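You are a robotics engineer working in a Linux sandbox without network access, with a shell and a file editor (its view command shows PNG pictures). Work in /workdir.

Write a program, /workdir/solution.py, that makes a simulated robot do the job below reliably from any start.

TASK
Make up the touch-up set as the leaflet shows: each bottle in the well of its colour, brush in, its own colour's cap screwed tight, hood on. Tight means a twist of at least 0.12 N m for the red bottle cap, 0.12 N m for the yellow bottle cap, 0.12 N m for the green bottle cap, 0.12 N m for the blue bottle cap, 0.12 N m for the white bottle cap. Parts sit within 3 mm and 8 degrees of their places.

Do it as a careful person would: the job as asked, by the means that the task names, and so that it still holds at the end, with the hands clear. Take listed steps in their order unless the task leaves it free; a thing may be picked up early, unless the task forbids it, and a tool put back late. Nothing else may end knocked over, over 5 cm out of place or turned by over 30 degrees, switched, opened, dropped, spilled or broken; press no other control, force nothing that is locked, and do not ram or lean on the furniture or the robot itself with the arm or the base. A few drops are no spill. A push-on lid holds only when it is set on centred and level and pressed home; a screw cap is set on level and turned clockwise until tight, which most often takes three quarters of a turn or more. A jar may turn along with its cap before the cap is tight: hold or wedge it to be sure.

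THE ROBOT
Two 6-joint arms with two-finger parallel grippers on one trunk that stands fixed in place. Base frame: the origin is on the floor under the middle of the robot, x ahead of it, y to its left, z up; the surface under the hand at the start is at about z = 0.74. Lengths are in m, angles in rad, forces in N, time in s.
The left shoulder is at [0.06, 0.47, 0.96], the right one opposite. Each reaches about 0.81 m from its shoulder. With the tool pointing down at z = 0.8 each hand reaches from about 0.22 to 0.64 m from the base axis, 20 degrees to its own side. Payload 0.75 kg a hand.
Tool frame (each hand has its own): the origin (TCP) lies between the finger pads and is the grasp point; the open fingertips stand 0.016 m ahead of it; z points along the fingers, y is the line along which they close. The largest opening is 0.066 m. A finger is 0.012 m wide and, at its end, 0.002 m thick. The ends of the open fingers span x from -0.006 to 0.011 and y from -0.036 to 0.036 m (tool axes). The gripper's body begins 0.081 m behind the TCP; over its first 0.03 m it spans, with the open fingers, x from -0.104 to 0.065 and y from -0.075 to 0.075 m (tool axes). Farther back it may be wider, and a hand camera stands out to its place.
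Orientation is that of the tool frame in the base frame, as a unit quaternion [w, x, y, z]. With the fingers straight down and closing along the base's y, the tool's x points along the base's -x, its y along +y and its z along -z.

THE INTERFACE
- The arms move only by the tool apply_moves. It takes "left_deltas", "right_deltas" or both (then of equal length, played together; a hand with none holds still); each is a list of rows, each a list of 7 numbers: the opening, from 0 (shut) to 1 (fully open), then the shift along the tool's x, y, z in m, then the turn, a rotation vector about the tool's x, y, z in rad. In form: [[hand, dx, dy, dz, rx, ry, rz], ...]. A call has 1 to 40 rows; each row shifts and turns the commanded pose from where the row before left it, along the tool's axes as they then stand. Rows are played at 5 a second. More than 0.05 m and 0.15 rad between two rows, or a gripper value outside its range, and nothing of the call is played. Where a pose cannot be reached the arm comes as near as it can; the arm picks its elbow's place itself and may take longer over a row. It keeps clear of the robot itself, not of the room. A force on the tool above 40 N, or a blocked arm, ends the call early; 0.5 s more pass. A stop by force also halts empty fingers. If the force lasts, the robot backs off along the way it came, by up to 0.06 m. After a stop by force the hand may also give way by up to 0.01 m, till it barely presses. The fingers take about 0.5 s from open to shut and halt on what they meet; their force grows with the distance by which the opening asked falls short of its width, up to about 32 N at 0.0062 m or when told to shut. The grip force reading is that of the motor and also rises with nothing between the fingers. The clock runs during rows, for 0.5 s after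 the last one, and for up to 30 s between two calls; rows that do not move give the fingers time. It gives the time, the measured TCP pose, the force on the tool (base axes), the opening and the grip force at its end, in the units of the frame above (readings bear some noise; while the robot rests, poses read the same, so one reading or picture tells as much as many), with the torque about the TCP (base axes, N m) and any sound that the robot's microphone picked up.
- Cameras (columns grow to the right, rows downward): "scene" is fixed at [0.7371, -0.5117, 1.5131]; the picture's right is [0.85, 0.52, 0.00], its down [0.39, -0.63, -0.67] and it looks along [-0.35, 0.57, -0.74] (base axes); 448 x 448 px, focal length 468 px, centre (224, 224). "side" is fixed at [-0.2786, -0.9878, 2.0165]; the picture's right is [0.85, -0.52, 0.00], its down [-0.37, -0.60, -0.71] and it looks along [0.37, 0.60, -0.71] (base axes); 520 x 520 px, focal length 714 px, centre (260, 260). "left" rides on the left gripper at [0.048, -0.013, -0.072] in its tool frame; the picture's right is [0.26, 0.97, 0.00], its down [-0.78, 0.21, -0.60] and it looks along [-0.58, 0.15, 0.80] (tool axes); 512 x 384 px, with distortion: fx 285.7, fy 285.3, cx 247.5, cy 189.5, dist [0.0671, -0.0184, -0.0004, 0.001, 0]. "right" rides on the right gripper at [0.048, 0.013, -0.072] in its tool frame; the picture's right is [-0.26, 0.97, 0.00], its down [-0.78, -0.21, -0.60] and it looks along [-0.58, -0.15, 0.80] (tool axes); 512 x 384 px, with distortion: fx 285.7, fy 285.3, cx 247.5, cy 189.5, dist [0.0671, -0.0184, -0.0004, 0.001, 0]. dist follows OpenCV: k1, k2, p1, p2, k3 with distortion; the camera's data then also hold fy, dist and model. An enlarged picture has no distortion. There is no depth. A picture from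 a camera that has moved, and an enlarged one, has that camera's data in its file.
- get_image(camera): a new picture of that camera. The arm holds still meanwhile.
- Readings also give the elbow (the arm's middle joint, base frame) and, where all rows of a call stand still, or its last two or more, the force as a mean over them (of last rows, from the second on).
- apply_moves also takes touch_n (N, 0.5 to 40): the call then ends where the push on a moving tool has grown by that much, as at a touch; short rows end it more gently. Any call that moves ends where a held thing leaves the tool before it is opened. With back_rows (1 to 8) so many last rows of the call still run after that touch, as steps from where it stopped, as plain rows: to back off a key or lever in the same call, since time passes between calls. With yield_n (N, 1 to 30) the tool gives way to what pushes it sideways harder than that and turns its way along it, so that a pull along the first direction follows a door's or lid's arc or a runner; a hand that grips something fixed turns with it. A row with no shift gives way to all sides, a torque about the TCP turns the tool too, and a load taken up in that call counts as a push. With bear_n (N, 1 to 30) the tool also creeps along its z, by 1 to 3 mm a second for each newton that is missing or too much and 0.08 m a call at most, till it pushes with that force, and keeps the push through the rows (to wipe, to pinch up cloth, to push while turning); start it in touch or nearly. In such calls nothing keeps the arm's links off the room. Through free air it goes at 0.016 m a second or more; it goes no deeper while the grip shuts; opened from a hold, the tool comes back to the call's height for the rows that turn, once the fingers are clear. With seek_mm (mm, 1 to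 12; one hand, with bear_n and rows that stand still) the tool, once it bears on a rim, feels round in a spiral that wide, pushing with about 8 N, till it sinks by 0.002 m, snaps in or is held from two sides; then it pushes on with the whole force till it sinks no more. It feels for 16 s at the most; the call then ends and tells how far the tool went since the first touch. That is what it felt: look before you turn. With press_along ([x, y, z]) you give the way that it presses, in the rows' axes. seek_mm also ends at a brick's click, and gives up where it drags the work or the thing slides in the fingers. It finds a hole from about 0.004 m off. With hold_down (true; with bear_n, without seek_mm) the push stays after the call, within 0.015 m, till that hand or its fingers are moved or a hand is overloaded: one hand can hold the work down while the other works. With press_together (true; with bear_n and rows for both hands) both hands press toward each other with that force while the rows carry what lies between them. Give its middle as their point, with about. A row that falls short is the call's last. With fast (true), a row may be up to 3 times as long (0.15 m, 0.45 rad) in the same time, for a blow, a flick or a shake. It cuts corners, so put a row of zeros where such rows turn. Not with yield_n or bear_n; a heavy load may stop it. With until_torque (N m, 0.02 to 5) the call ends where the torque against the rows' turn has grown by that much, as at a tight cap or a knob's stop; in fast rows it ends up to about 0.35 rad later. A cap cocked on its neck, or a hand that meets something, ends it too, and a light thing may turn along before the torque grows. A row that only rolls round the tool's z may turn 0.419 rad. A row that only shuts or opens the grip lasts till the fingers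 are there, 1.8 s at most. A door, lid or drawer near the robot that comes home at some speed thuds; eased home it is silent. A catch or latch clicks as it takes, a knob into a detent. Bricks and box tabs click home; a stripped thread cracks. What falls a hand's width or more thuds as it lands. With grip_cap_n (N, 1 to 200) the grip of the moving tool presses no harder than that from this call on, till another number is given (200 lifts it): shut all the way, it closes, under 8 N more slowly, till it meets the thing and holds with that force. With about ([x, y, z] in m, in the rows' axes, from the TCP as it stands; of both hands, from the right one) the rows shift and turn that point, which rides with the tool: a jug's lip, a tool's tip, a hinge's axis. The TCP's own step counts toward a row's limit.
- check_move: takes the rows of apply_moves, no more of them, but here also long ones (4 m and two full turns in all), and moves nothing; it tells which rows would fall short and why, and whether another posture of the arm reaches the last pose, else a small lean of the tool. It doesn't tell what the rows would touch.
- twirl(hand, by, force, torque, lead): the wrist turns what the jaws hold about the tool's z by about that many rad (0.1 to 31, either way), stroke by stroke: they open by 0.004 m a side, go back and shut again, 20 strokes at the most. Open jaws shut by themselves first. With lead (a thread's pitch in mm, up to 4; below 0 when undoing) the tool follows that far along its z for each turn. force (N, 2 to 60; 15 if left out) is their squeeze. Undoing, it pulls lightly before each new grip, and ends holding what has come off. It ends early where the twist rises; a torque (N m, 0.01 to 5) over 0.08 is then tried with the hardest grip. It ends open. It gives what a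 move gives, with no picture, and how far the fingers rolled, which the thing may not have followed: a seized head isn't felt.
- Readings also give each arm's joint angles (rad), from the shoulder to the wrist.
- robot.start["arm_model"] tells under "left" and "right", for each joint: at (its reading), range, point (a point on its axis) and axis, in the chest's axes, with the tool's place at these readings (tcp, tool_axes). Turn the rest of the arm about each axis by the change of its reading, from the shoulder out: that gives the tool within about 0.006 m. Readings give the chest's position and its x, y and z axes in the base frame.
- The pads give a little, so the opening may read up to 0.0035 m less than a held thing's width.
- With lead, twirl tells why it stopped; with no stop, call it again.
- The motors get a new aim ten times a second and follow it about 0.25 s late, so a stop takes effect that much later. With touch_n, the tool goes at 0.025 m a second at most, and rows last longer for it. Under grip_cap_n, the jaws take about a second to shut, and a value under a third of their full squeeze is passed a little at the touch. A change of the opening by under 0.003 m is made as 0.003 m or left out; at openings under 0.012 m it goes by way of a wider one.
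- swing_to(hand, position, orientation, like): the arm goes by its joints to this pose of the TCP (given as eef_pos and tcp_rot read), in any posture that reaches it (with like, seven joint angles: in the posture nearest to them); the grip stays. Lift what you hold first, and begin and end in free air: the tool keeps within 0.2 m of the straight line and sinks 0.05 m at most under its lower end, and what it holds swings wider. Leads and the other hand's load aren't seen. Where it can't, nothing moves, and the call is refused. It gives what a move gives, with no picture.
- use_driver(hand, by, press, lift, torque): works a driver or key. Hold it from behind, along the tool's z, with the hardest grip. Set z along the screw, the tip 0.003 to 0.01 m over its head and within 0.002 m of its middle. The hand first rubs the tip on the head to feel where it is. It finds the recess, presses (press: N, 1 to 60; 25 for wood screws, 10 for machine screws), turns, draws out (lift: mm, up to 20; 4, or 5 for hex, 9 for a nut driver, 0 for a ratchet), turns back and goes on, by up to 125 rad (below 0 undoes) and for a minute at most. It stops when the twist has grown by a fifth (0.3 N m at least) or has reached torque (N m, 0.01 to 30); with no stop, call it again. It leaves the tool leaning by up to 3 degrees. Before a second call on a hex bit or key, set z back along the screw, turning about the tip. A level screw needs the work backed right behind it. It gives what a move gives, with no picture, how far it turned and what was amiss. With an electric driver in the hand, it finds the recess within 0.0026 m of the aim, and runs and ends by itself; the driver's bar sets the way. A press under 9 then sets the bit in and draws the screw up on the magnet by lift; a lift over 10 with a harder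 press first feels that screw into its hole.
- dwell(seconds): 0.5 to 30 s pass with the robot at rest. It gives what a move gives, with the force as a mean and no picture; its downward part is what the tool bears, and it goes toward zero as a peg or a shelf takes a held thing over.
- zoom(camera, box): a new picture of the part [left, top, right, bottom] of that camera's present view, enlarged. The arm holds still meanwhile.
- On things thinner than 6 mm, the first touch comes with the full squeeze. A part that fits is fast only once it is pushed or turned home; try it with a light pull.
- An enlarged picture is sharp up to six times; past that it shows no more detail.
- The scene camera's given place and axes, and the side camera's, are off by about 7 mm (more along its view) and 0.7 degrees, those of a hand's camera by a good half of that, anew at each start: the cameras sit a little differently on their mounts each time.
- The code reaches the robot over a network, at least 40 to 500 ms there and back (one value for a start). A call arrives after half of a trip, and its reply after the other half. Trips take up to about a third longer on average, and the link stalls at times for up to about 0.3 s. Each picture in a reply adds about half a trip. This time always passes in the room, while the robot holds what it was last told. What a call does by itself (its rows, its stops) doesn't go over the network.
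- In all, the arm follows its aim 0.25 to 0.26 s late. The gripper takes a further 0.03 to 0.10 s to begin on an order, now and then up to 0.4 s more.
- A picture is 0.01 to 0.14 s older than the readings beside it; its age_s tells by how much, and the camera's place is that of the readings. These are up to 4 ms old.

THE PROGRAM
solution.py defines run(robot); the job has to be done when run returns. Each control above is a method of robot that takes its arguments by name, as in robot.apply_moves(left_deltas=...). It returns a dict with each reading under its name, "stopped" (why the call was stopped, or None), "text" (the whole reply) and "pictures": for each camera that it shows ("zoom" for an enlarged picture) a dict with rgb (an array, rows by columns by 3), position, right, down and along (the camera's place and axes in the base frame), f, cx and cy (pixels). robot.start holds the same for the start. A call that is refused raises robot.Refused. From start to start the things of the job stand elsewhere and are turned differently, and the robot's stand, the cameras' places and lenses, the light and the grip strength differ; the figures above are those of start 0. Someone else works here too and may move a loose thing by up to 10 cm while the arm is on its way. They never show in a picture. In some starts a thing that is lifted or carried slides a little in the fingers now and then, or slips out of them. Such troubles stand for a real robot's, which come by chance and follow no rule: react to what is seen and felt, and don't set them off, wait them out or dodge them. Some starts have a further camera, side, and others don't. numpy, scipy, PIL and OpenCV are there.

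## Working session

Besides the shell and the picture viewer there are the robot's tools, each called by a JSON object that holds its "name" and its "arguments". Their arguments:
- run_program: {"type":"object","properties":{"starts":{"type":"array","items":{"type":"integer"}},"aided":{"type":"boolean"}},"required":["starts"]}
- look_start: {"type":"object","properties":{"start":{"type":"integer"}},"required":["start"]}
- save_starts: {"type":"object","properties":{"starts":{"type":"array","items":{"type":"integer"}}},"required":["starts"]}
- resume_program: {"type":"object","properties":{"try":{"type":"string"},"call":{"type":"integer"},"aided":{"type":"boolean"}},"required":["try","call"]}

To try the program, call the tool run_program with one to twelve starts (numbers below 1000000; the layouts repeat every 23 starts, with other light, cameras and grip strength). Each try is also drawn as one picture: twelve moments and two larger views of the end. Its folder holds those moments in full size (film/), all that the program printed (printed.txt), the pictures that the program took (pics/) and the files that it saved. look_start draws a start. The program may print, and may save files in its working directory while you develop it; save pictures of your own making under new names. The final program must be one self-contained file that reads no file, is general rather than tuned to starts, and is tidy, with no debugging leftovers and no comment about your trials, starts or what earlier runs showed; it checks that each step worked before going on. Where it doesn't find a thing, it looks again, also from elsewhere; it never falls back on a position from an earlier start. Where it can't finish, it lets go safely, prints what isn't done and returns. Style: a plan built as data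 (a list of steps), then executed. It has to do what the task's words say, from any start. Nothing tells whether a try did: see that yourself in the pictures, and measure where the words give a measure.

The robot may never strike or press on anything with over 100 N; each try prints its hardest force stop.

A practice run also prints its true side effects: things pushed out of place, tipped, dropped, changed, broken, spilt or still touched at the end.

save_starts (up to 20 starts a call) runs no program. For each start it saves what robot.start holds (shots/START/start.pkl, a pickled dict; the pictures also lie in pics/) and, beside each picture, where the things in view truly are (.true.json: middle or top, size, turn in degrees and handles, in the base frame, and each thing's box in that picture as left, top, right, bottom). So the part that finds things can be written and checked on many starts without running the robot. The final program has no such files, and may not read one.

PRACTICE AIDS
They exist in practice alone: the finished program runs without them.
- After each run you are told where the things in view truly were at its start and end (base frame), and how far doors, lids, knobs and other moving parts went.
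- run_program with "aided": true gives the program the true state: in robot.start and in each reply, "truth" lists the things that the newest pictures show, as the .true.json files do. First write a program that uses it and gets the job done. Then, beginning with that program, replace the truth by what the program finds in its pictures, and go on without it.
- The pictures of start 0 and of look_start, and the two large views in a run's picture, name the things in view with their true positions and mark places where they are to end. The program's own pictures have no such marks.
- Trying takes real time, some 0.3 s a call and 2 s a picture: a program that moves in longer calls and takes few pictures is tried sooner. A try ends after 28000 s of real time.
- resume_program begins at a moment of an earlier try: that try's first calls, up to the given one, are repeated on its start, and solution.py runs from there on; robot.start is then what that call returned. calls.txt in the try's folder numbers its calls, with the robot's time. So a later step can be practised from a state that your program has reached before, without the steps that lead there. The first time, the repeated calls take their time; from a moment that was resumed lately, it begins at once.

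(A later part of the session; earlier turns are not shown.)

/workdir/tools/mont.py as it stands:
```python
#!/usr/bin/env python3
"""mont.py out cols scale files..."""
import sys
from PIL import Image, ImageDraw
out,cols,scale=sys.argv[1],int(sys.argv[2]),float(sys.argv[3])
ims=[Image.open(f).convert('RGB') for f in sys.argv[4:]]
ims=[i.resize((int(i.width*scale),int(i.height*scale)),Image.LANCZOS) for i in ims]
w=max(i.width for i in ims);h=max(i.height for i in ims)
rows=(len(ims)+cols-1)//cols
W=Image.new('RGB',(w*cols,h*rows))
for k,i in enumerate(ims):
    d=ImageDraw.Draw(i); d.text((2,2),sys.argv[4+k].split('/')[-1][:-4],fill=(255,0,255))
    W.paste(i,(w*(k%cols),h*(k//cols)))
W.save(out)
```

```bash
cd /workdir && cat src/62_finding.py src/63_marks.py src/65_survey.py
```

```text
# ---------------------------------------------------------------- finding things by their colours

LOOK_NAMES = COLOURS + ('dark',)
UNKNOWN = 255
GRID = 5 * MM
SURE = 0.7                      # the merit of a match that needs no closer look

# Points within each kind, and the look that they have where it isn't the thing's own colour.
PROBES = {'bottle': [(corners((-12, 0, 12), (-12, 0, 12), (-25, -12, 2, 15)), None), (ring(6, 24, 4), 'white')],
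          'cap': [(np.vstack([ring(10.5, z, 8) for z in (-11, 0, 11)]), None)],
          'brush': [(np.vstack([ring(5.5, 17, 5), ring(5.5, 25, 5), corners((0,), (0,), np.arange(-13, 12, 4))]), None),
                    (corners((0,), (0,), np.arange(-24, -16, 1.3)), 'dark')],
          'hood': [(corners((-4.5, 4.5), (-22, -11, 0, 11, 22), (35, 46)), None)]}
# Points just outside each kind.
SHELLS = {'bottle': np.vstack([corners((-21, 21), (-10, 10), (-18, 12)), corners((-10, 10), (-21, 21), (-18, 12))]),
          'cap': np.vstack([ring(19, -7, 6), ring(19, 9, 6), ring(6, 20, 2), ring(6, -20, 2)]),
          'brush': np.vstack([ring(13, 21, 6), ring(8, -4, 4), ring(3, 33, 2)]),
          'hood': np.vstack([corners((-14, 14), (-18, 0, 18), (44,)), corners((0,), (-33, 33), (40, 46)), corners((0,), (-15, 15), (57,))])}
CORES = {'bottle': -5, 'cap': 0, 'brush': 21, 'hood': 40.5}       # the height of each kind's thickest part on its axis, mm
CORE_SIZES = {'bottle': 15, 'cap': 12, 'brush': 6.5, 'hood': 7}    # and its radius
# The ways in which each kind rests on a level top: the lean of its axis (degrees), and the height of its middle (mm).
STANCES = {'bottle': ((0, 28.5), (90, 15)), 'cap': ((0, 13.5), (90, 13)), 'brush': ((90, 8), (180, 27)), 'hood': ((0, 49.5), (90, 28))}


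def ramp(values, low, high):
    return np.clip((values - low) / (high - low), 0, 1)


def backdrop(tone, ground):
    """The tones of a ground round each pixel, leaving out what stands on it."""
    size = ground.shape[::-1]
    small, known = (cv2.resize(np.float32(image), (size[0] // 8, size[1] // 8), interpolation=cv2.INTER_AREA) for image in (tone, ground))
    known = known > 0.95
    if not known.any():
        return np.full_like(tone, np.nan)
    mean = usual = np.median(small[known], 0)
    for _ in range(3):
        weight = np.float32(known / (1 + (((small - mean) / (0.3, 0.08, 0.08)) ** 2).sum(-1)) ** 2)[..., None]
        mean = (cv2.GaussianBlur(small * weight, (0, 0), 5) + 1e-4 * usual) / (cv2.GaussianBlur(weight, (0, 0), 5)[..., None] + 1e-4)
    return cv2.resize(mean, size)


def classify(view, tray):
    """How much each pixel has each of the looks, in per cent; UNKNOWN where the bench itself might have that look."""
    tone = tones(view.rgb)
    light, redness, yellowness = np.moveaxis(tone, -1, 0)
    hidden, leaflet, case = view.cover(view.screens, 4), view.cover([(LEAFLET, tray)]), view.cover([(piece, tray) for piece in TRAY], 2)
    board, table, free = view.cover([(BOARD, tray)], -1), view.cover([(TABLE, tray)], -3), ~(hidden | leaflet | case)
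    wood, grey = backdrop(tone, board & free), backdrop(tone, table & ~board & free)
    clipped = view.rgb.max(-1) > 248
    warmth = np.maximum(wood[..., 1] + wood[..., 2], 0.3 * ~clipped)
    on_wood = ramp((redness + yellowness) / np.where(warmth > 0.06, warmth, np.nan), 0.8, 0.45)
    on_wood *= ramp(light - wood[..., 0] - 0.35 * case, -0.6, -0.35)
    headroom = np.minimum(tones(np.full(3, 255.0))[0] - grey[..., 0], 0.25)
    on_grey = ramp((light - grey[..., 0]) / np.where(headroom > 0.06, headroom, np.nan), 0.15, 0.8)
    plain = ramp(np.hypot(redness, yellowness), 0.3, 0.2)
    looks = np.stack([plain * np.where(board, on_wood, np.where(table, on_grey, np.nan)),
                      ramp(yellowness, -0.15, -0.3), ramp(np.minimum(-redness, yellowness), 0.03, 0.18),
                      ramp(yellowness - 0.5 * redness, 0.27, 0.42) * ramp(redness, -0.12, -0.04), ramp(redness, 0.3, 0.5),
                      plain * ramp(light - np.where(table & ~board & free, grey[..., 0], wood[..., 0]), -0.2, -0.5)], -1)
    strips = view.cover([(piece, tray) for piece in TRAY if piece.facing is not None], 2)
    looks[(view.rgb[..., :2].min(-1) > 243) & (looks[..., 3] < 0.5), 3] = np.nan
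    looks[hidden] = looks[leaflet | strips, :-1] = looks[case, -1] = np.nan
    return np.nan_to_num(looks * 100, nan=UNKNOWN).astype(np.uint8)


class Evidence:
    """What a set of views tells of the looks of points in space."""

    def __init__(self, world, views):
        self.views, self.tray = views, world.tray
        self.looks = [classify(view, world.tray) for view in views]
        self.depths = [view.depths([(piece, world.tray) for piece in BENCH if piece.planes is not None]) for view in views]
        for thing in world.things:
            self.explain(thing)
        axes = np.meshgrid(np.arange(-0.235, 0.16, GRID), np.arange(-0.5, 0.53, GRID), np.arange(-0.038, 0.085, GRID), indexing='ij')
        self.grid = carry(world.tray, np.stack(axes, -1))
        self.filled = self(self.grid)

    def explain(self, thing):
        """Count the pixels on a thing that has been found for no other."""
        for view, looks in zip(self.views, self.looks):
            if thing.kind == 'hood':
                looks[view.cover(thing.solids(), 2), LOOK_NAMES.index('white')] = UNKNOWN
            looks[view.cover([solid for solid in thing.solids() if solid[0].look], 2)] = UNKNOWN

    def near(self, point):
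        """The same, of only the views that show what lies round a point."""
        part = copy.copy(self)
        keep = [k for k, view in enumerate(self.views) if view.sees(point + corners(*[(-25, 25)] * 3)).any()]
        part.views, part.looks, part.depths = ([column[k] for k in keep] for column in (self.views, self.looks, self.depths))
        return part

    def __call__(self, points):
        """For each point and look, the share of the views in which it has that look; less where few show it."""
        flat = points.reshape(-1, 3)
        total, count = np.zeros((2, len(flat), len(LOOK_NAMES)), np.float32)
        for view, looks, depths in zip(self.views, self.looks, self.depths):
            pixels, depth = view.project(flat)
            seen = np.flatnonzero(view.inside(pixels))
            columns, rows = (pixels[seen] + 0.5).astype(int).T
            values, depth = looks[rows, columns], depth[seen]
            sharpness = np.minimum(view.f * MM / np.maximum(depth, 0.02), 1) ** 2 * (depth < depths[rows, columns] + MM)
            weight = np.float32(sharpness)[:, None] * (values != UNKNOWN)
            total[seen] += weight * values
            count[seen] += weight
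        return (total / (count + 0.15) / 100).reshape(*points.shape[:-1], -1)

    def score(self, kind, colour, poses):
        """How well a thing of this kind and colour would match the views in each pose (0 to 1).
        Glare and labels look white, so that counts in part for any colour."""
        points = np.vstack([points for points, _ in PROBES[kind]] + [SHELLS[kind]])
        looks = np.array([LOOK_NAMES.index(look or colour) for points, look in PROBES[kind] for _ in points])
        shares = self(points @ poses[:, :3, :3].transpose(0, 2, 1) + poses[:, None, :3, 3])
        inner = shares[:, np.arange(len(looks)), looks] * (1 + shares[:, :len(looks), 0] * (looks > 0))
        return np.minimum(inner, 1).mean(1) - 0.5 * shares[:, len(looks):, looks[0]].mean(1)

    def cores(self, kind, colour):
        """Points at which the thickest part of such a thing may lie, the likeliest first."""
        look, size = LOOK_NAMES.index(colour), CORE_SIZES[kind]
        full = ndimage.gaussian_filter(self.filled[..., look], 0.55 * size * MM / GRID, mode='constant')
        peaks = self.grid[(full == ndimage.maximum_filter(full, 3)) & (full > 0.12)]
        inner, outer = (self(peaks[:, None] + points)[..., look].mean(1)
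                        for points in (corners(*[(-0.5 * size, 0.5 * size)] * 3), ring(1.9 * size + 2, 0, 8)))
        heights = np.array([height + np.cos(lean * DEG) * CORES[kind] for lean, height in STANCES[kind]]) * MM
        aloft = abs((peaks[:, 2] - ground_under(self.tray, peaks))[:, None] - heights).min(1)
        rank = inner - 0.7 * outer - 0.3 * ramp(aloft, 0.008, 0.025)
        cores = []
        for k in np.argsort(-rank):
            if inner[k] > 0.15 and len(cores) < 12 and all(length(peaks[k] - core) > 0.015 for core in cores):
                cores.append(peaks[k])
        return cores


def ground_under(tray, points):
    flat = carry(inv(tray), points) * (1, 1, 0)
    return np.select([top.distance(flat + top.middle * Z) < 0 for top in (TRAY[0], BOARD)], (TRAY_Z, BOARD_Z), TABLE_Z)


def rest_poses(tray, kind, core):
    """Poses in which a thing would rest on the tray, the board or the table with its core over this point."""
    rots = [(yaw[:3, :3] @ turn(Y * lean * DEG), height) for lean, height in STANCES[kind] for yaw in YAWS[::3 if lean == 90 else 5]]
    return np.array([frame(rot, (*(core - rot[:, 2] * CORES[kind] * MM)[:2], ground_under(tray, core) + height * MM)) for rot, height in rots])


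def spread_about(thing, point, shifts, turns, axes=np.eye(3)):
    """The spread of a thing that may shift, and turn about a point on its axis (mm)."""
    lever = np.eye(6)
    lever[:3, 3:] = np.cross(thing[:3, 2] * point * MM, np.eye(3)).T
    return lever @ spread_of(shifts, turns, axes) @ lever.T


def climb(evidence, kind, colour, poses, freedom):
    """Better each pose's match by ever narrower random nudges. Returns those that end apart, best first, with their scores."""
    dice, count = np.random.default_rng(0), len(poses)
    for size in (1, 0.8, 0.6, 0.45, 0.3, 0.2):
        trials = np.repeat(poses, 20, 0)
        deltas = dice.normal(size=(len(trials), 6)) * freedom * size * np.repeat((0.6 * CORE_SIZES[kind] * MM, 20 * DEG), 3)
        deltas[::20] = 0
        core = trials[:, :3, 2] * CORES[kind] * MM
        trials[:, :3, :3] = Rotation.from_rotvec(deltas[:, 3:]).as_matrix() @ trials[:, :3, :3]
        trials[:, :3, 3] += deltas[:, :3] + core - trials[:, :3, 2] * CORES[kind] * MM
        scores = evidence.score(kind, colour, trials).reshape(count, -1)
        poses, scores = trials[scores.argmax(1) + 20 * np.arange(count)], scores.max(1)
    kept = []
    for k in np.argsort(-scores):
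        if all(poses[k, :3, 2] @ pose[:3, 2] < 0.95 or length(gap(pose, poses[k])[:3]) > 0.006 for pose, _ in kept):
            kept.append((poses[k], scores[k]))
    return kept


def best_views(views, thing, solids, most=5):
    """The views that show a thing largest."""
    points = carry(thing.pose, PROBES[thing.kind][0][0])
    worth = np.array([view.sees(points, solids).mean() * min(view.f * MM / length(view.eye - thing.at), 2) for view in views])
    return [views[k] for k in np.argsort(-worth)[:most] if worth[k] > 0.25]


def matches(world, evidence, kind, colour, cores, resting):
    """Things that match the views with their cores near these points, resting level or anyhow, each with its merit (0 to 1)."""
    guesses, solids = [], world.solids(opaque=True)
    rocks = kind == 'brush'
    for core in cores:
        part = evidence.near(core)
        if resting:
            poses, freedom = rest_poses(world.tray, kind, core), (1, 1, 0.3 * rocks, 0.4 * rocks, 0.4 * rocks, 1)
        else:
            poses = np.array([frame(rot, core - rot[:, 2] * CORES[kind] * MM) for rot in Rotation.random(300, random_state=0).as_matrix()])
            poses, freedom = poses[np.argsort(-part.score(kind, colour, poses))[:12]], 1
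        guesses += [(score, pose, part) for pose, score in climb(part, kind, colour, poses, freedom)[:4]]
    for score, pose, part in sorted(guesses, key=lambda guess: -guess[0])[:6]:
        if score > 0.2:
            thing = Thing(kind, colour, pose)
            sizes = (2.5, 8) if not resting or rocks else ((3, 3, 1), (1, 1, 10))
            fit = fit_shape(thing.shape, pose, best_views(part.views, thing, solids), spread_about(pose, CORES[kind], *sizes), solids)
            thing.pose = fit.pose
            yield thing, 0.5 * part.score(kind, colour, fit.pose[None])[0] + 0.6 * fit.support * min(fit.count / 40, 1)


def find(world, evidence, kind, colour):
    """The best match for a thing, if there is a passable one, and its merit."""
    cores = evidence.cores(kind, colour)
    best, most, log = None, 0.45, []
    for some, resting in ((cores[:2], True), (cores[2:], True), (cores[:4], False)):
        for thing, merit in matches(world, evidence, kind, colour, some, resting):
            merit -= 0.07 * (not resting)
            log.append(merit)
            if merit > most:
                best, most = thing, merit
            if most > 0.76:
                break
        if most > SURE:
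            break
    TRACE('find', None, (), f'{colour} {kind} {most:.2f} of ' + ' '.join(f'{m:.2f}' for m in log))
    return best, most


INVENTORY = ([('bottle', colour) for colour in COLOURS[1:]] + [('cap', colour) for colour in COLOURS[1:]]
             + [('hood', 'dark'), ('bottle', 'white'), ('cap', 'white')] + [('brush', 'white')] * len(COLOURS))


def missing(world):
    wanted = list(INVENTORY)
    for thing in world.things:
        wanted.remove((thing.kind, thing.colour))
    return wanted


def find_things(world, views):
    """Look through the views for each thing whose place isn't known. Returns those found, each with its merit."""
    evidence, found = Evidence(world, views), []
    for kind, colour in missing(world):
        thing, merit = find(world, evidence, kind, colour)
        if thing:
            world.things.append(thing)
            evidence.explain(thing)
            found.append((thing, merit))
    return found
# ---------------------------------------------------------------- which way round a bottle or a cap is

def label_shows(view, pose, solids):
    """How plainly a view shows two lines of print on a bottle's -y side (over 1 for sure); not a number where it can't."""
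    heights = np.arange(-6, 13.1, 0.5)
    points = carry(pose, corners(np.arange(-7, 8, 2), (-15,), heights)).reshape(8, -1, 3)
    if pose[:3, 1] @ unit(view.eye - pose[:3, 3]) > -0.2 or view.sees(points[::3, ::6].reshape(-1, 3), solids).mean() < 0.95:
        return np.nan
    pixels = view.project(points)[0]
    light = tones(view.sample(pixels).mean(0))[:, 0]
    paper, upper, between, lower, foot = (np.interp(z + np.arange(-3, 4) / 2, heights, light) for z in (10, 7, 3.3, -0.5, -3.6))
    shows = np.minimum(np.minimum(paper, between) - upper, np.minimum(between, foot) - lower).max() / 0.04
    sharpness = abs(np.linalg.det([(pixels[:, -1] - pixels[:, 0]).mean(0), unit((pixels[-1] - pixels[0]).mean(0))])) / np.ptp(heights)
    return shows if shows > 1 or sharpness > 0.8 else np.nan


def mouth_shows(view, pose, solids, end=-13.5, radius=11.7):
    """How plainly a view shows a hollow in a cap's end, or in another with this z and radius (over 1 for sure);
    not a number where it can't."""
    way = carry(inv(pose), view.eye)
    inner, rim = carry(pose, ring(0.34 * radius, end, 12)), carry(pose, ring(radius, end, 12))
    if unit(way)[2] * np.sign(end) < 0.35 or view.f * MM / length(way) < 0.7 or view.sees(np.vstack([inner, rim]), solids).mean() < 0.8:
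        return np.nan
    inner, rim = (tones(view.sample(view.project(points)[0]))[:, 0] for points in (inner, rim))
    return (np.percentile(rim, 60) - np.percentile(inner, 60)) / 0.5


# For each kind with a mark: the test, the way that the mark faces, and the turns that leave its outline as it was.
MARKS = {'bottle': (label_shows, -Y, YAWS[::6]), 'cap': (mouth_shows, -Z, [np.eye(4), spin(X * np.pi)])}


def orient(world, thing, views):
    """Turn a thing's pose the right way round, looking at the sides that the views don't show until its mark is seen."""
    test, facing, turns = MARKS[thing.kind]
    solids, shows = world.solids(thing, opaque=True), np.full(len(turns), np.nan)

    def more_views():
        yield from ((view, thing.pose) for view in views)
        for camera in world.fixed_cameras:
            yield refitted(world.gaze(camera, carry(thing.pose, SKINS[thing.kind] * 1.6)))
        for k in np.argsort(np.nan_to_num(shows, nan=-9)):
            way = -(thing.pose @ turns[k])[:3, :3] @ facing
            arm = world.approach(thing.at, 0.2, unit(way * (1, 1, 0)), 0.65 * length(way[:2]), 0.6) if way[2] < 0.7 else None
            if arm:
                yield refitted(world.look(arm, carry(thing.pose, SKINS[thing.kind] * 1.6)))

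    def refitted(view):
        return view, fit_shape(thing.shape, thing.pose, [view], spread_of(1.2, 1), solids).pose

    for count, (view, pose) in enumerate(more_views(), 1):
        shows = np.fmax(shows, [test(view, pose @ by, solids) for by in turns])
        thing.oriented = (shows > 1).any() or thing.kind == 'cap' and (shows < 0.6).any()
        if thing.oriented and count >= len(views):
            break
    TRACE('orient', None, (), f'{thing.name} {shows.round(1)} after {count - len(views)}')
    thing.pose = thing.pose @ turns[np.nan_to_num(shows, nan=0.95).argmax()]
# ---------------------------------------------------------------- looking round

# Views for the left hand, mirrored for the right: the point looked at (tray frame, mm), from how far (m),
# along which heading (degrees) and how far from straight down (rad).
TOUR = [((0, 50), 0.30, -35, 0.50), ((0, 70), 0.23, 0, 0.45), ((-10, 70), 0.22, -60, 0.15), ((0, 40), 0.26, -90, 0.65),
        ((-130, 170), 0.28, -110, 0.45), ((-170, 390), 0.28, -90, 0.25), ((-180, 280), 0.30, 0, 0.15),
        ((-90, 380), 0.26, 20, 0.50), ((30, 400), 0.28, -60, 0.25), ((-40, 200), 0.28, 0, 0.60)]
CLOSE_TOUR = [((x, y), 0.23, -50 * (k % 3), 0.3) for k, (y, x) in enumerate(itertools.product((50, 180, 310, 430), (-190, -65, 60)))]


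def guess_tray(view):
    """The pose in which the tray's row of colour strips shows best."""
    places = np.stack(np.meshgrid(np.arange(0.33, 0.75, 0.003), np.arange(-0.25, 0.3, 0.004), TRAY_Z), -1)[:, :, 0]
    guesses = []
    for yaw in np.arange(-4, 5) * 0.04:
        def tone(xs, k):
            offsets = corners(xs, (k - 2) * WELL_PITCH + np.array([-8, 8]), (0,)) @ turn(Z * yaw).T
            return tones(np.mean([view.sample(view.project(places + offset)[0]) for offset in offsets], 0))

        white, blue, green, yellow, red = (tone((-20, 20), k) - tone((0,), k) for k in range(len(COLOURS)))
        score = np.clip([white[..., 0], -blue[..., 2], -green[..., 1], yellow[..., 0], yellow[..., 2], red[..., 1]], 0.01, 1).prod(0)
        guesses.append((score.max(), frame(turn(Z * yaw), places.reshape(-1, 3)[score.argmax()])))
    return max(guesses, key=lambda guess: guess[0])[1]


def find_tray(world):
    """Find the tray roughly, with the fixed cameras or else with a hand's."""
    middle = carry(world.tray, corners((-120, 120), (-200, 250), (0,)))

    def views():
        for camera in world.fixed_cameras:
            yield world.gaze(camera, middle)
        for x, arm in itertools.product((0.48, 0.6), world.arms.values()):
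            if world.approach(np.array([x, 0.08 * SIDES[arm.side], TRAY_Z]), 0.34, X, arms=[arm]):
                yield world.look(arm)

    for view in views():
        fit = fit_shape(BENCH, guess_tray(view), [view], spread_of((5, 5, 8), (1.5, 1.5, 2)))
        TRACE('find tray', view, [(BENCH, fit.pose)], f'{fit.support:.2f} {fit.count}')
        if fit.support > 0.65 and fit.count > 60:
            world.calibration.guess = world.calibration.tray = frame(turn(Z * heading(fit.pose[:3, 0])), (*fit.pose[:2, 3], TRAY_Z))
            return
    raise Trouble('found no tray')


def tour(world, stops, pause=0):
    """Take each hand's camera to these stops and return the views."""
    views = []
    for arm, ((x, y), distance, bearing, slant) in itertools.product(world.arms.values(), stops):
        side = SIDES[arm.side]
        if world.approach(carry(world.tray, np.array([x, y * side, -15]) * MM), distance, level(bearing * side * DEG), slant, arms=[arm]):
            if pause:
                world.robot.dwell(seconds=pause)
            views.append(world.look(arm))
            world.sight_tray(views[-1])
    return views


def fixed_views(world):
    """Views of the whole bench from the fixed cameras, each set right by how it shows the tray."""
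    views = []
    world.use(None)
    for camera in list(world.fixed_cameras):
        view = world.gaze(camera, carry(world.tray, corners((-130, 40), (-140, 140), (0,))))
        fit = fit_well(BENCH, world.tray, [view], spread_of(14, 0.8), world.screens(), 4)
        TRACE('fixed', view, [(BENCH, fit.pose)], f'{fit.support:.2f} {fit.count}')
        if fit.support > 0.6 and fit.count > 50:
            view.pose = world.fixed_cameras[camera] = world.tray @ inv(fit.pose) @ view.pose
            views += [view] + [world.gaze(camera, carry(world.tray, corners((-220, 130), ys, (-30,))))
                               for ys in ((-460, -130), (-170, 170), (130, 490))]
        else:
            del world.fixed_cameras[camera]
    return views


def survey(world):
    """Find each thing whose place isn't known, looking closer at doubtful ones and from elsewhere for missing ones."""
    views, fixed = tour(world, TOUR), fixed_views(world)
    looked_at, toured_close = [], False
    for rounds_left in (3, 2, 1, 0):
        views = [world.aligned(view) for view in views]
        doubtful = [thing for thing, merit in find_things(world, views + fixed)
                    if merit < (0.55 if not rounds_left or any(length(thing.at - point) < 0.02 for point in looked_at) else SURE)]
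        world.things = [thing for thing in world.things if thing not in doubtful]
        if not missing(world) or not rounds_left:
            break
        new = [thing.at for thing in doubtful if all(length(thing.at - point) > 0.02 for point in looked_at)]
        if len(new) < len(missing(world)) and not toured_close:
            views, toured_close = views + tour(world, CLOSE_TOUR, 1), True
        for point in new:
            views += world.close_views(point, 60)
        looked_at += new
    world.unexplored = []
    for thing in world.loose():
        if thing.kind in MARKS:
            orient(world, thing, views + fixed)
    TRACE('survey', world)


def set_up(world):
    """Find the tray, and how the cameras sit on the hands."""
    for arm in world.arms.values():
        arm.take_aim()
        world.park(arm)
        world.sight_fingers(arm)
    find_tray(world)
```

```bash
cd /workdir && python3 tools/mont.py /tmp/m.png 3 0.8 runs/038_start284/tr/0147.jpg runs/038_start284/tr/0148.jpg runs/038_start285/tr/0122.jpg runs/038_start285/tr/0123.jpg runs/038_start285/tr/0152.jpg runs/038_start291/tr/0145.jpg
```

```text
(no output)
```

View /tmp/m.png

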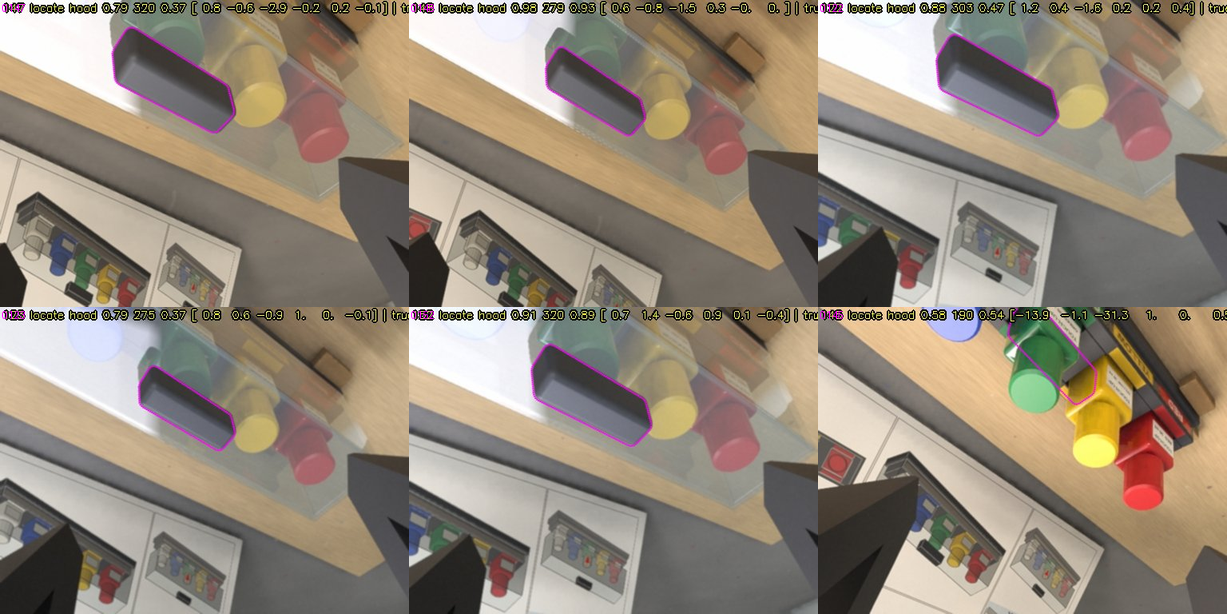

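```bash
cd /workdir && grep -h "locate hood" runs/0{27,28,30,31,32,33,38}_*/log.txt | awk '$9>170' | sed 's/.*locate hood//' | sort -n | cut -c1-130
```

```text
 0.17 285 0.15 [-8.6  0.4 -0.3 -0.   0.   1.1] | true-est [-160.1 -109.2  -32.8] yaw 119 tilt 90
 0.17 289 0.14 [-7.9  0.3 -0.3  0.   0.  -0.3] | true-est [-160.9 -109.   -32.8] yaw 119 tilt 90
 0.20 290 0.16 [-9.8  0.1 -0.7  0.  -0.  -1.6] | true-est [-159.  -108.7  -32.4] yaw 119 tilt 90
 0.22 292 0.19 [-11.7   0.3  -0.5   0.    0.   -2. ] | true-est [-156.9 -109.1  -32.6] yaw 119 tilt 90
 0.23 281 0.20 [-5.4 -2.6 -0.  -0.  -0.  -0.2] | true-est [-164.1 -105.7  -33. ] yaw 119 tilt 90
 0.24 226 0.24 [ -1.7   4.8 -12.2  -0.1  -0.   -0.2] | true-est [ 81.  -23.5   0.2] yaw -89 tilt 0
 0.24 275 0.20 [-4.4  2.  -4.2 -0.2 -0.   0.7] | true-est [74.2 -4.1 -2.8] yaw -94 tilt 10
 0.25 287 0.18 [-0.9 -0.5  4.8 -0.   0.   0.7] | true-est [18.6  4.7 13.2] yaw -90 tilt 5
 0.26 224 0.22 [ -1.2   0.8 -13.    0.1  -0.   -0.2] | true-est [-155.1 -114.8    0.9] yaw 91 tilt 0
 0.26 279 0.24 [-3.3  0.8 -4.6  0.1 -0.  -0.2] | true-est [89.3 -7.9 -3.4] yaw -96 tilt 10
 0.26 279 0.24 [-3.4  0.  -6.2  0.1 -0.  -0.3] | true-est [82.4 -4.  -0.8] yaw -95 tilt 10
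 0.27 222 0.23 [ -1.2   0.9 -12.8   0.1   0.   -0.2] | true-est [-154.8 -115.3    0.7] yaw 91 tilt 0
 0.27 232 0.26 [ -2.5   5.3 -11.   -0.2  -0.   -0. ] | true-est [ 82.3 -23.5   4. ] yaw -90 tilt 10
 0.27 278 0.23 [-4.5  0.1 -3.8 -0.4 -0.  -0.5] | true-est [ 83.7 -19.8  -3.2] yaw -89 tilt 10
 0.28 221 0.25 [ -0.7   0.9 -14.4   0.2   0.   -0.1] | true-est [-155.7 -114.8    2.3] yaw 91 tilt 0
 0.29 284 0.25 [-4.4  1.6 -1.1 -0.1 -0.  -0.2] | true-est [ 74.9 -18.5  -5.9] yaw -90 tilt 12
 0.30 273 0.27 [-5.1  1.4 -3.8  0.  -0.   0.1] | true-est [80.1  5.8 -8.1] yaw -93 tilt 0
 0.32 269 0.28 [-5.3  1.1 -2.9 -0.1 -0.  -0.7] | true-est [89.2 10.1 -9.1] yaw -91 tilt 0
 0.39 196 0.32 [-13.4  -1.6 -27.9  -0.3   0.    0.3] | true-est [ 92.6 -18.1  20.9] yaw -89 tilt 10
 0.40 229 0.35 [-15.1  -2.9 -21.3  -0.1   0.   -1.1] | true-est [ 94.3 -15.9   9.3] yaw -89 tilt 0
 0.41 293 0.31 [-28.7   0.3   4.7  -0.    0.    0.4] | true-est [108.5 -18.5 -11.7] yaw -90 tilt 10
 0.44 286 0.29 [-29.6  -6.8   6.6  -0.2  -0.    0.5] | true-est [104.6  14.1 -18.6] yaw -93 tilt 0
 0.45 286 0.30 [-27.9  -0.9   3.   -0.5   0.    0.3] | true-est [113.9  -6.1 -11. ] yaw -96 tilt 10
 0.46 245 0.36 [-28.4  17.6   5.7   0.1   0.   -1.2] | true-est [107.3 -21.6 -12.7] yaw -95 tilt 10
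 0.48 270 0.38 [-29.3  15.7   8.3  -0.2  -0.   -0.1] | true-est [ 99.2 -17.7 -15.3] yaw -94 tilt 10
 0.48 284 0.35 [-28.1  -2.6  -1.3   0.1   0.1  -0.1] | true-est [-128.2 -111.3  -10.7] yaw 91 tilt 0
 0.51 251 0.37 [-28.4  15.2  10.7   0.2  -0.    0. ] | true-est [ 99.  -32.1 -17.7] yaw -90 tilt 12
 0.54 264 0.40 [-29.7  15.2   7.8   0.2  -0.1   0.1] | true-est [113.6  -4.  -19.8] yaw -91 tilt 0
 0.58 190 0.54 [-13.9  -1.1 -31.3   1.    0.    0.5] | true-est [-142.1 -113.2   19.2] yaw 91 tilt 0
 0.60 185 0.55 [-14.2  -1.6 -30.7   0.6   0.    0.9] | true-est [-142.1 -112.4   18.7] yaw 91 tilt 0
 0.63 277 0.52 [ 0.7 -0.4  0.2  0.2  0.   0.4] | true-est [ 0.3 -4.5 -0.2] yaw -90 tilt 0
 0.66 282 0.21 [  0.3 -11.7   5.3  -1.1   0.2  -1.8] | true-est [4.4 2.  3.7] yaw -90 tilt 4
 0.67 320 0.62 [ 0.1  0.3 -0.2  0.5 -0.  -0.7] | true-est [-6.3 -0.2  0.2] yaw 90 tilt 0
 0.68 289 0.50 [ 1.   8.9  8.9 -0.1 -0.   1. ] | true-est [ 4.9 -0.7  0.1] yaw -90 tilt 4
 0.72 320 0.62 [ 0.5  8.4  8.5 -0.1 -0.   1.4] | true-est [ 4.4 -1.4  0.5] yaw -90 tilt 4
 0.73 287 0.63 [ 0.3  8.8  8.4 -0.1 -0.   1.3] | true-est [ 4.5 -1.5  0.6] yaw -90 tilt 4
 0.73 290 0.69 [ 0.3  8.2  8.6 -0.1 -0.   1.3] | true-est [ 4.7 -1.1  0.4] yaw -90 tilt 4
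 0.74 285 0.63 [ 0.   8.8  8.6 -0.1 -0.   1.4] | true-est [ 4.7 -1.6  0.4] yaw -90 tilt 4
 0.74 289 0.62 [ 0.3  8.7  8.6 -0.1 -0.   1.4] | true-est [ 4.6 -1.5  0.4] yaw -90 tilt 4
 0.74 320 0.59 [ 1.2  9.   8.9 -0.1 -0.   1.4] | true-est [ 4.6 -0.8  0.1] yaw -90 tilt 4
 0.75 285 0.60 [ 1.2  9.5  8.7 -0.1 -0.   1.3] | true-est [ 4.5 -1.2  0.3] yaw -90 tilt 4
 0.75 289 0.65 [ 0.1  8.9  8.4 -0.1 -0.   1.3] | true-est [ 4.6 -1.7  0.6] yaw -90 tilt 4
 0.77 290 0.66 [ 0.8  9.5  9.7 -0.1 -0.   1.4] | true-est [ 5.  -1.4 -0.7] yaw -90 tilt 4
 0.78 320 0.72 [ 1.4  0.4  0.4  0.1 -0.   0.4] | true-est [ 5.6  1.  -0.4] yaw -90 tilt 0
 0.79 275 0.37 [ 0.8  0.6 -0.9  1.   0.  -0.1] | true-est [ 0.2 -5.4  1. ] yaw -90 tilt 0
 0.79 279 0.35 [ 0.2 -6.4  8.   1.1  0.  -1.1] | true-est [4.7 2.8 1. ] yaw -90 tilt 4
 0.79 320 0.37 [ 0.8 -0.6 -2.9 -0.2  0.2 -0.1] | true-est [-1.1  1.1  2.9] yaw -90 tilt 0
 0.80 285 0.72 [-0.2  0.4  0.8 -0.1 -0.  -0.3] | true-est [ 4.8 -1.5 -0.5] yaw -90 tilt 4
 0.81 320 0.75 [-1.4 -0.3  0.6  0.   0.   0.3] | true-est [ 5.1  0.6 -0.6] yaw -90 tilt 0
 0.81 320 0.76 [-1.8 -0.1  0.6  0.  -0.   0.2] | true-est [ 5.5  0.4 -0.6] yaw -90 tilt 0
 0.82 320 0.78 [-2.5 -0.8  0.2 -0.1 -0.   0.1] | true-est [ 5.5  1.  -0.2] yaw -90 tilt 0
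 0.85 320 0.84 [15.5  3.2 18.3 -0.5  0.1  1. ] | true-est [ 2.2  0.9 -0.3] yaw -90 tilt 5
 0.88 280 0.68 [-0.3 -6.4  9.1  1.9 -0.  -0.9] | true-est [ 5.1  2.8 -0.1] yaw -90 tilt 4
 0.88 303 0.47 [ 1.2  0.4 -1.6  0.2  0.2  0.4] | true-est [-0.1 -5.2  1.6] yaw -90 tilt 0
 0.90 285 0.87 [-0.   0.6  0.   0.9  0.   0.3] | true-est [ 5.1  2.  -0.2] yaw -90 tilt 4
 0.90 317 0.87 [-0.1 -6.1  9.3  3.   0.  -0.2] | true-est [ 5.   2.4 -0.3] yaw -90 tilt 4
 0.91 286 0.87 [-0.1 -6.3  9.2  2.8  0.1 -0.2] | true-est [ 5.   2.6 -0.2] yaw -90 tilt 4
 0.91 320 0.89 [ 0.7  1.4 -0.6  0.9  0.1 -0.4] | true-est [-0.4 -5.4  0.6] yaw -91 tilt 0
 0.93 283 0.90 [ -1.  -12.1   9.    2.6   0.   -0.4] | true-est [5.7 2.4 0. ] yaw -90 tilt 4
 0.94 281 0.92 [16.   3.2 17.3 -0.6  0.2  0.7] | true-est [1.6 1.  0.7] yaw -90 tilt 5
 0.94 320 0.94 [ 0.4 -0.8  1.  -0.5  0.   0.4] | true-est [ 3.5 -1.3 -0.9] yaw 90 tilt 0
 0.95 320 0.94 [ 0.7 -1.4  0.7 -0.4 -0.   0.2] | true-est [ 0.4  5.8 -0.7] yaw -90 tilt 0
 0.97 312 0.79 [ 1.4 -0.3 -0.3  0.  -0.   0.2] | true-est [ 1.1 -1.4  0.3] yaw -90 tilt 0
 0.98 279 0.93 [ 0.6 -0.8 -1.5  0.3 -0.   0. ] | true-est [-1.   1.3  1.5] yaw -90 tilt 0
 0.98 320 0.96 [-0.3  0.6  0.8 -0.3 -0.1  0.7] | true-est [-6.9 -2.8 -0.8] yaw -90 tilt 0
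 0.98 320 0.97 [ 0.8 -1.   0.  -0.1 -0.1  0.2] | true-est [-1.1  6.2 -0.1] yaw 90 tilt 0
 0.99 320 0.99 [ 0.2 -0.4  0.4  0.2 -0.   0.5] | true-est [ 0.3  0.3 -0.4] yaw -90 tilt 0
 1.00 302 1.00 [ 0.6  0.2  0.1 -0.1 -0.1  0.1] | true-est [ 3.8  1.5 -0.1] yaw -90 tilt 0
 1.00 309 1.00 [ 1.2 -0.8 -0.5 -0.   0.  -0.1] | true-est [3.1 0.1 0.5] yaw -90 tilt 0
 1.00 313 1.00 [-0.  -0.9  0.7 -0.8 -0.2 -0.1] | true-est [ 7.2  0.6 -0.7] yaw -90 tilt 0
 1.00 317 1.00 [ 0.5 -0.9  0.7 -0.3 -0.2  0.3] | true-est [-0.8 -1.2 -0.7] yaw -90 tilt 0
 1.00 320 0.97 [ 1.5 -1.2 -0.4 -0.3  0.  -0.1] | true-est [2.6 2.  0.4] yaw -90 tilt 0
 1.00 320 1.00 [ 0.  -1.3  0.3 -0.5  0.   0.6] | true-est [ 1.6 -0.8 -0.3] yaw 90 tilt 0
 1.00 320 1.00 [ 0.2  0.2  0.1 -0.1 -0.1  0.5] | true-est [-1.2  8.5 -0.1] yaw -90 tilt 0
 1.00 320 1.00 [ 0.2  0.6  0.6  0.  -0.2  0.2] | true-est [-4.2  2.5 -0.6] yaw -90 tilt 0
 1.00 320 1.00 [ 0.2 -2.1  1.  -0.3 -0.1  0.2] | true-est [-3.1  6.3 -1. ] yaw -90 tilt 0
 1.00 320 1.00 [ 0.5  0.  -0.3  0.   0.   0.5] | true-est [ 3.5 -1.6  0.3] yaw -90 tilt 0
 1.00 320 1.00 [ 0.5 -0.2  1.  -0.2 -0.3  0.4] | true-est [ 4.1  4.6 -1. ] yaw -90 tilt 0
 1.00 320 1.00 [ 1.5 -0.8  0.   0.2  0.  -0.4] | true-est [ 0.9  1.2 -0. ] yaw -90 tilt 0
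 1.00 320 1.00 [ 1.5 -1.4  0.8  0.1 -0.2  0.5] | true-est [-2.8  1.  -0.8] yaw -90 tilt 0
 1.00 320 1.00 [-0.2 -0.9  0.5  0.2  0.   0.4] | true-est [-5.9 -3.  -0.5] yaw -90 tilt 0
```

```bash
cd /workdir && python3 tools/mont.py /tmp/m.png 3 0.8 runs/038_start287/tr/0269.jpg runs/038_start287/tr/0270.jpg runs/038_start284/tr/0144.jpg runs/038_start285/tr/0119.jpg runs/038_start291/tr/0234.jpg runs/038_start285/tr/0149.jpg; for d in runs/033_* runs/038_*; do grep -h "locate hood\|take hood\|load hood" $d/log.txt | grep -A1 -B1 "take hood" | head -3 | grep -v take | sed 's/.*\(locate\|load\) hood//' | tr '\n' ' ' | sed 's/yaw//g; s/true-est//g; s/  */ /g' ; echo ${d: -3}; done
```

```text
 1.00 118 1.00 [-0.3 0.4 -0.6 0. -0.2 0.2] | [-4.1 1.8 -0.2] -90 tilt 0 0.91 150 1 [-0. -0. 0. -0. -0. 0.] | [-5.1 0.7 -0.3] -90 tilt 1 231
 1.00 118 1.00 [ 0.2 -1.6 0.3 -0. -0. -0.3] | [ 1.2 -0.9 -0.6] 91 tilt 0 0.89 137 1 [-0. 0. 0. -0. -0. 0.] | [-0.2 0.8 -1.3] 90 tilt 1 232
 1.00 114 1.00 [ 0.2 0.3 -0.6 -0. -0.2 0.1] | [0.9 0.7 0.3] -94 tilt 0 0.85 119 2 [ 0. 0. 0. -0. -0. 0.] | [ 2.7 -1.1 1. ] -90 tilt 1 234
 1.00 127 1.00 [ 0.6 -0.5 -0.5 0. -0.1 0.2] | [-1.4 9.3 -0.1] -90 tilt 0 0.97 149 1 [ 0. 0. -0. 0. -0. -0.] | [-3.7 7.6 -1. ] -90 tilt 0 236
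 1.00 115 1.00 [ 0.7 -0.3 -0.7 0. -0.2 0.2] | [ 1.3 -1.8 -0. ] -90 tilt 0 0.91 145 1 [ 0. 0. 0. -0. -0. 0.] | [ 0.3 -1.3 -0.6] -91 tilt 1 237
 1.00 125 1.00 [ 0.3 0.8 -0.3 -0. -0.1 -0.1] | [-7.1 -4.2 -0.3] -90 tilt 0 0.90 148 1 [-0. -0. 0. 0. -0. 0.] | [-8.3 -4.2 0.1] -90 tilt 1 240
 1.00 115 1.00 [-0.6 3.2 -0.6 0. -0.1 -0.1] | [-2.5 5.6 -0.2] -90 tilt 0 0.93 137 1 [ 4.5 -0.4 -1.8 -0. -0. -0. ] | [-0.5 5.4 -2.4] -90 tilt 1 242
 1.00 122 1.00 [ 1. -0.2 -0.6 0. -0.3 0. ] | [ 6.6 -0.3 -0. ] -90 tilt 0 0.92 143 1 [ 0. 0. 0. -0. 0. 0.] | [7.4 2.1 0.8] -90 tilt 1 243
 1.00 112 1.00 [ 0.6 -0.9 -0.1 -0. -0.1 -0.3] | [ 2.9 -0.8 -0. ] -90 tilt 0 0.91 140 1 [ 0. -0. -0. 0. 0. -0.] | [ 0.9 -0.9 -0.2] -90 tilt 1 248
 1.00 121 1.00 [ 0. -0.3 -0.6 0. -0.1 -0. ] | [-2.2 1.2 0.5] -90 tilt 0 0.94 148 1 [-0. -0. 0. -0. -0. 0.] | [-0.7 0.8 0.8] -90 tilt 1 251
 1.00 121 1.00 [-0.1 -0.7 -0.5 0. -0.1 -0.2] | [ 0.4 6.8 -0.4] -90 tilt 0 0.90 149 1 [ 0. 0. 0. 0. -0. -0.] | [-2.1 5.9 -1.3] -90 tilt 1 252
 1.00 109 1.00 [-1. -0.6 -0.4 0. -0.2 -0.1] | [ 4. 4.1 -0.1] -90 tilt 0 0.91 134 1 [ 0. 0. -0. 0. -0. -0.] | [4.6 3.6 0.1] -90 tilt 1 258
 1.00 116 1.00 [ 1.2 0.5 -0.8 0. -0.1 0.2] | [-2.5 6.2 0.2] -90 tilt 0 0.32 269 0.28 [-5.3 1.1 -2.9 -0.1 -0. -0.7] | [89.2 10.1 -9.1] -91 tilt 0 276
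 1.00 118 1.00 [ 0.6 0. -0.9 0. -0.1 -0.1] | [ 2.7 -3.3 -0. ] 91 tilt 0 0.90 150 1 [-0. -0. 0. -0. 0. 0.] | [ 2.6 -2.7 -1.3] 90 tilt 0 278
 1.00 118 1.00 [ 0.3 -0.2 -0.3 -0. -0. 0.2] | [ 3.1 2.1 -0.3] -90 tilt 0 0.63 144 2 [-0. -0. 0. 0. 0. 0.] | [4.5 0.7 0.1] -90 tilt 0 279
 1.00 123 1.00 [ 2.4 0.1 -0.3 -0. -0.2 -0.1] | [-2.2 0.9 0.4] -90 tilt 0 0.91 147 1 [-4.1 -0.2 1.7 -0. 0. 0. ] | [-3.6 0.3 4.2] -90 tilt 1 284
 1.00 119 1.00 [ 1.2 0.3 -0.9 0. -0.2 0.1] | [-0.4 -4.7 0.5] -90 tilt 0 0.92 143 1 [ 0. 0. -0. 0. -0. 0.] | [-0.8 -3.5 1.4] -90 tilt 1 285
 1.00 121 1.00 [ 1.3 -1. -0.2 -0. -0.1 -0.2] | [ 4.1 1.8 -0.1] -90 tilt 0 0.29 284 0.25 [-4.4 1.6 -1.1 -0.1 -0. -0.2] | [ 74.9 -18.5 -5.9] -90 tilt 12 287
 1.00 129 1.00 [ 0.1 -0.1 -0.3 -0. -0.1 0.2] | [ 2.8 0.1 -0.2] -90 tilt 0 0.93 147 1 [-0. 0. -0. 0. 0. 0.] | [ 4.6 0.5 -0.5] -90 tilt 1 290
 1.00 122 1.00 [ 1.5 -0.2 -0.6 0.1 0. 0.3] | [0.6 6.9 1.2] 179 tilt 0 0.78 144 1 [0. 0. 0. 0. 0. 0.] | [ 1.2 5.1 -0.2] 91 tilt 0 291
 1.00 122 1.00 [ 1.2 0.3 -0.2 -0. -0.2 -0.1] | [-2.1 -2.5 -0.3] -90 tilt 0 0.92 145 1 [-0. 0. -0. -0. -0. -0.] | [-3.6 -2.1 -0. ] -90 tilt 1 292
 1.00 111 1.00 [ 1.3 0.1 -0.6 0. -0.2 -0.1] | [-0.1 -0.1 0.5] -90 tilt 0 0.87 143 1 [ 0. 0. 0. -0. 0. 0.] | [-1.8 -0.7 0.8] -90 tilt 1 293
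 1.00 117 1.00 [-0.5 -0.4 -0.1 -0. -0. -0.2] | [-6.4 0.7 -0.2] 90 tilt 0 0.94 115 1 [-0. -0. -0. 0. -0. 0.] | [-3.9 0.5 1.1] 90 tilt 1 295
 1.00 122 0.99 [-0.3 0.2 -0.5 -0. -0.1 -0.1] | [-5.5 -3.3 -0.2] -90 tilt 0 0.92 153 1 [ 4.1 -0.1 -1.7 -0. -0. 0. ] | [-4.4 -2.5 -3.1] -90 tilt 1 296
```

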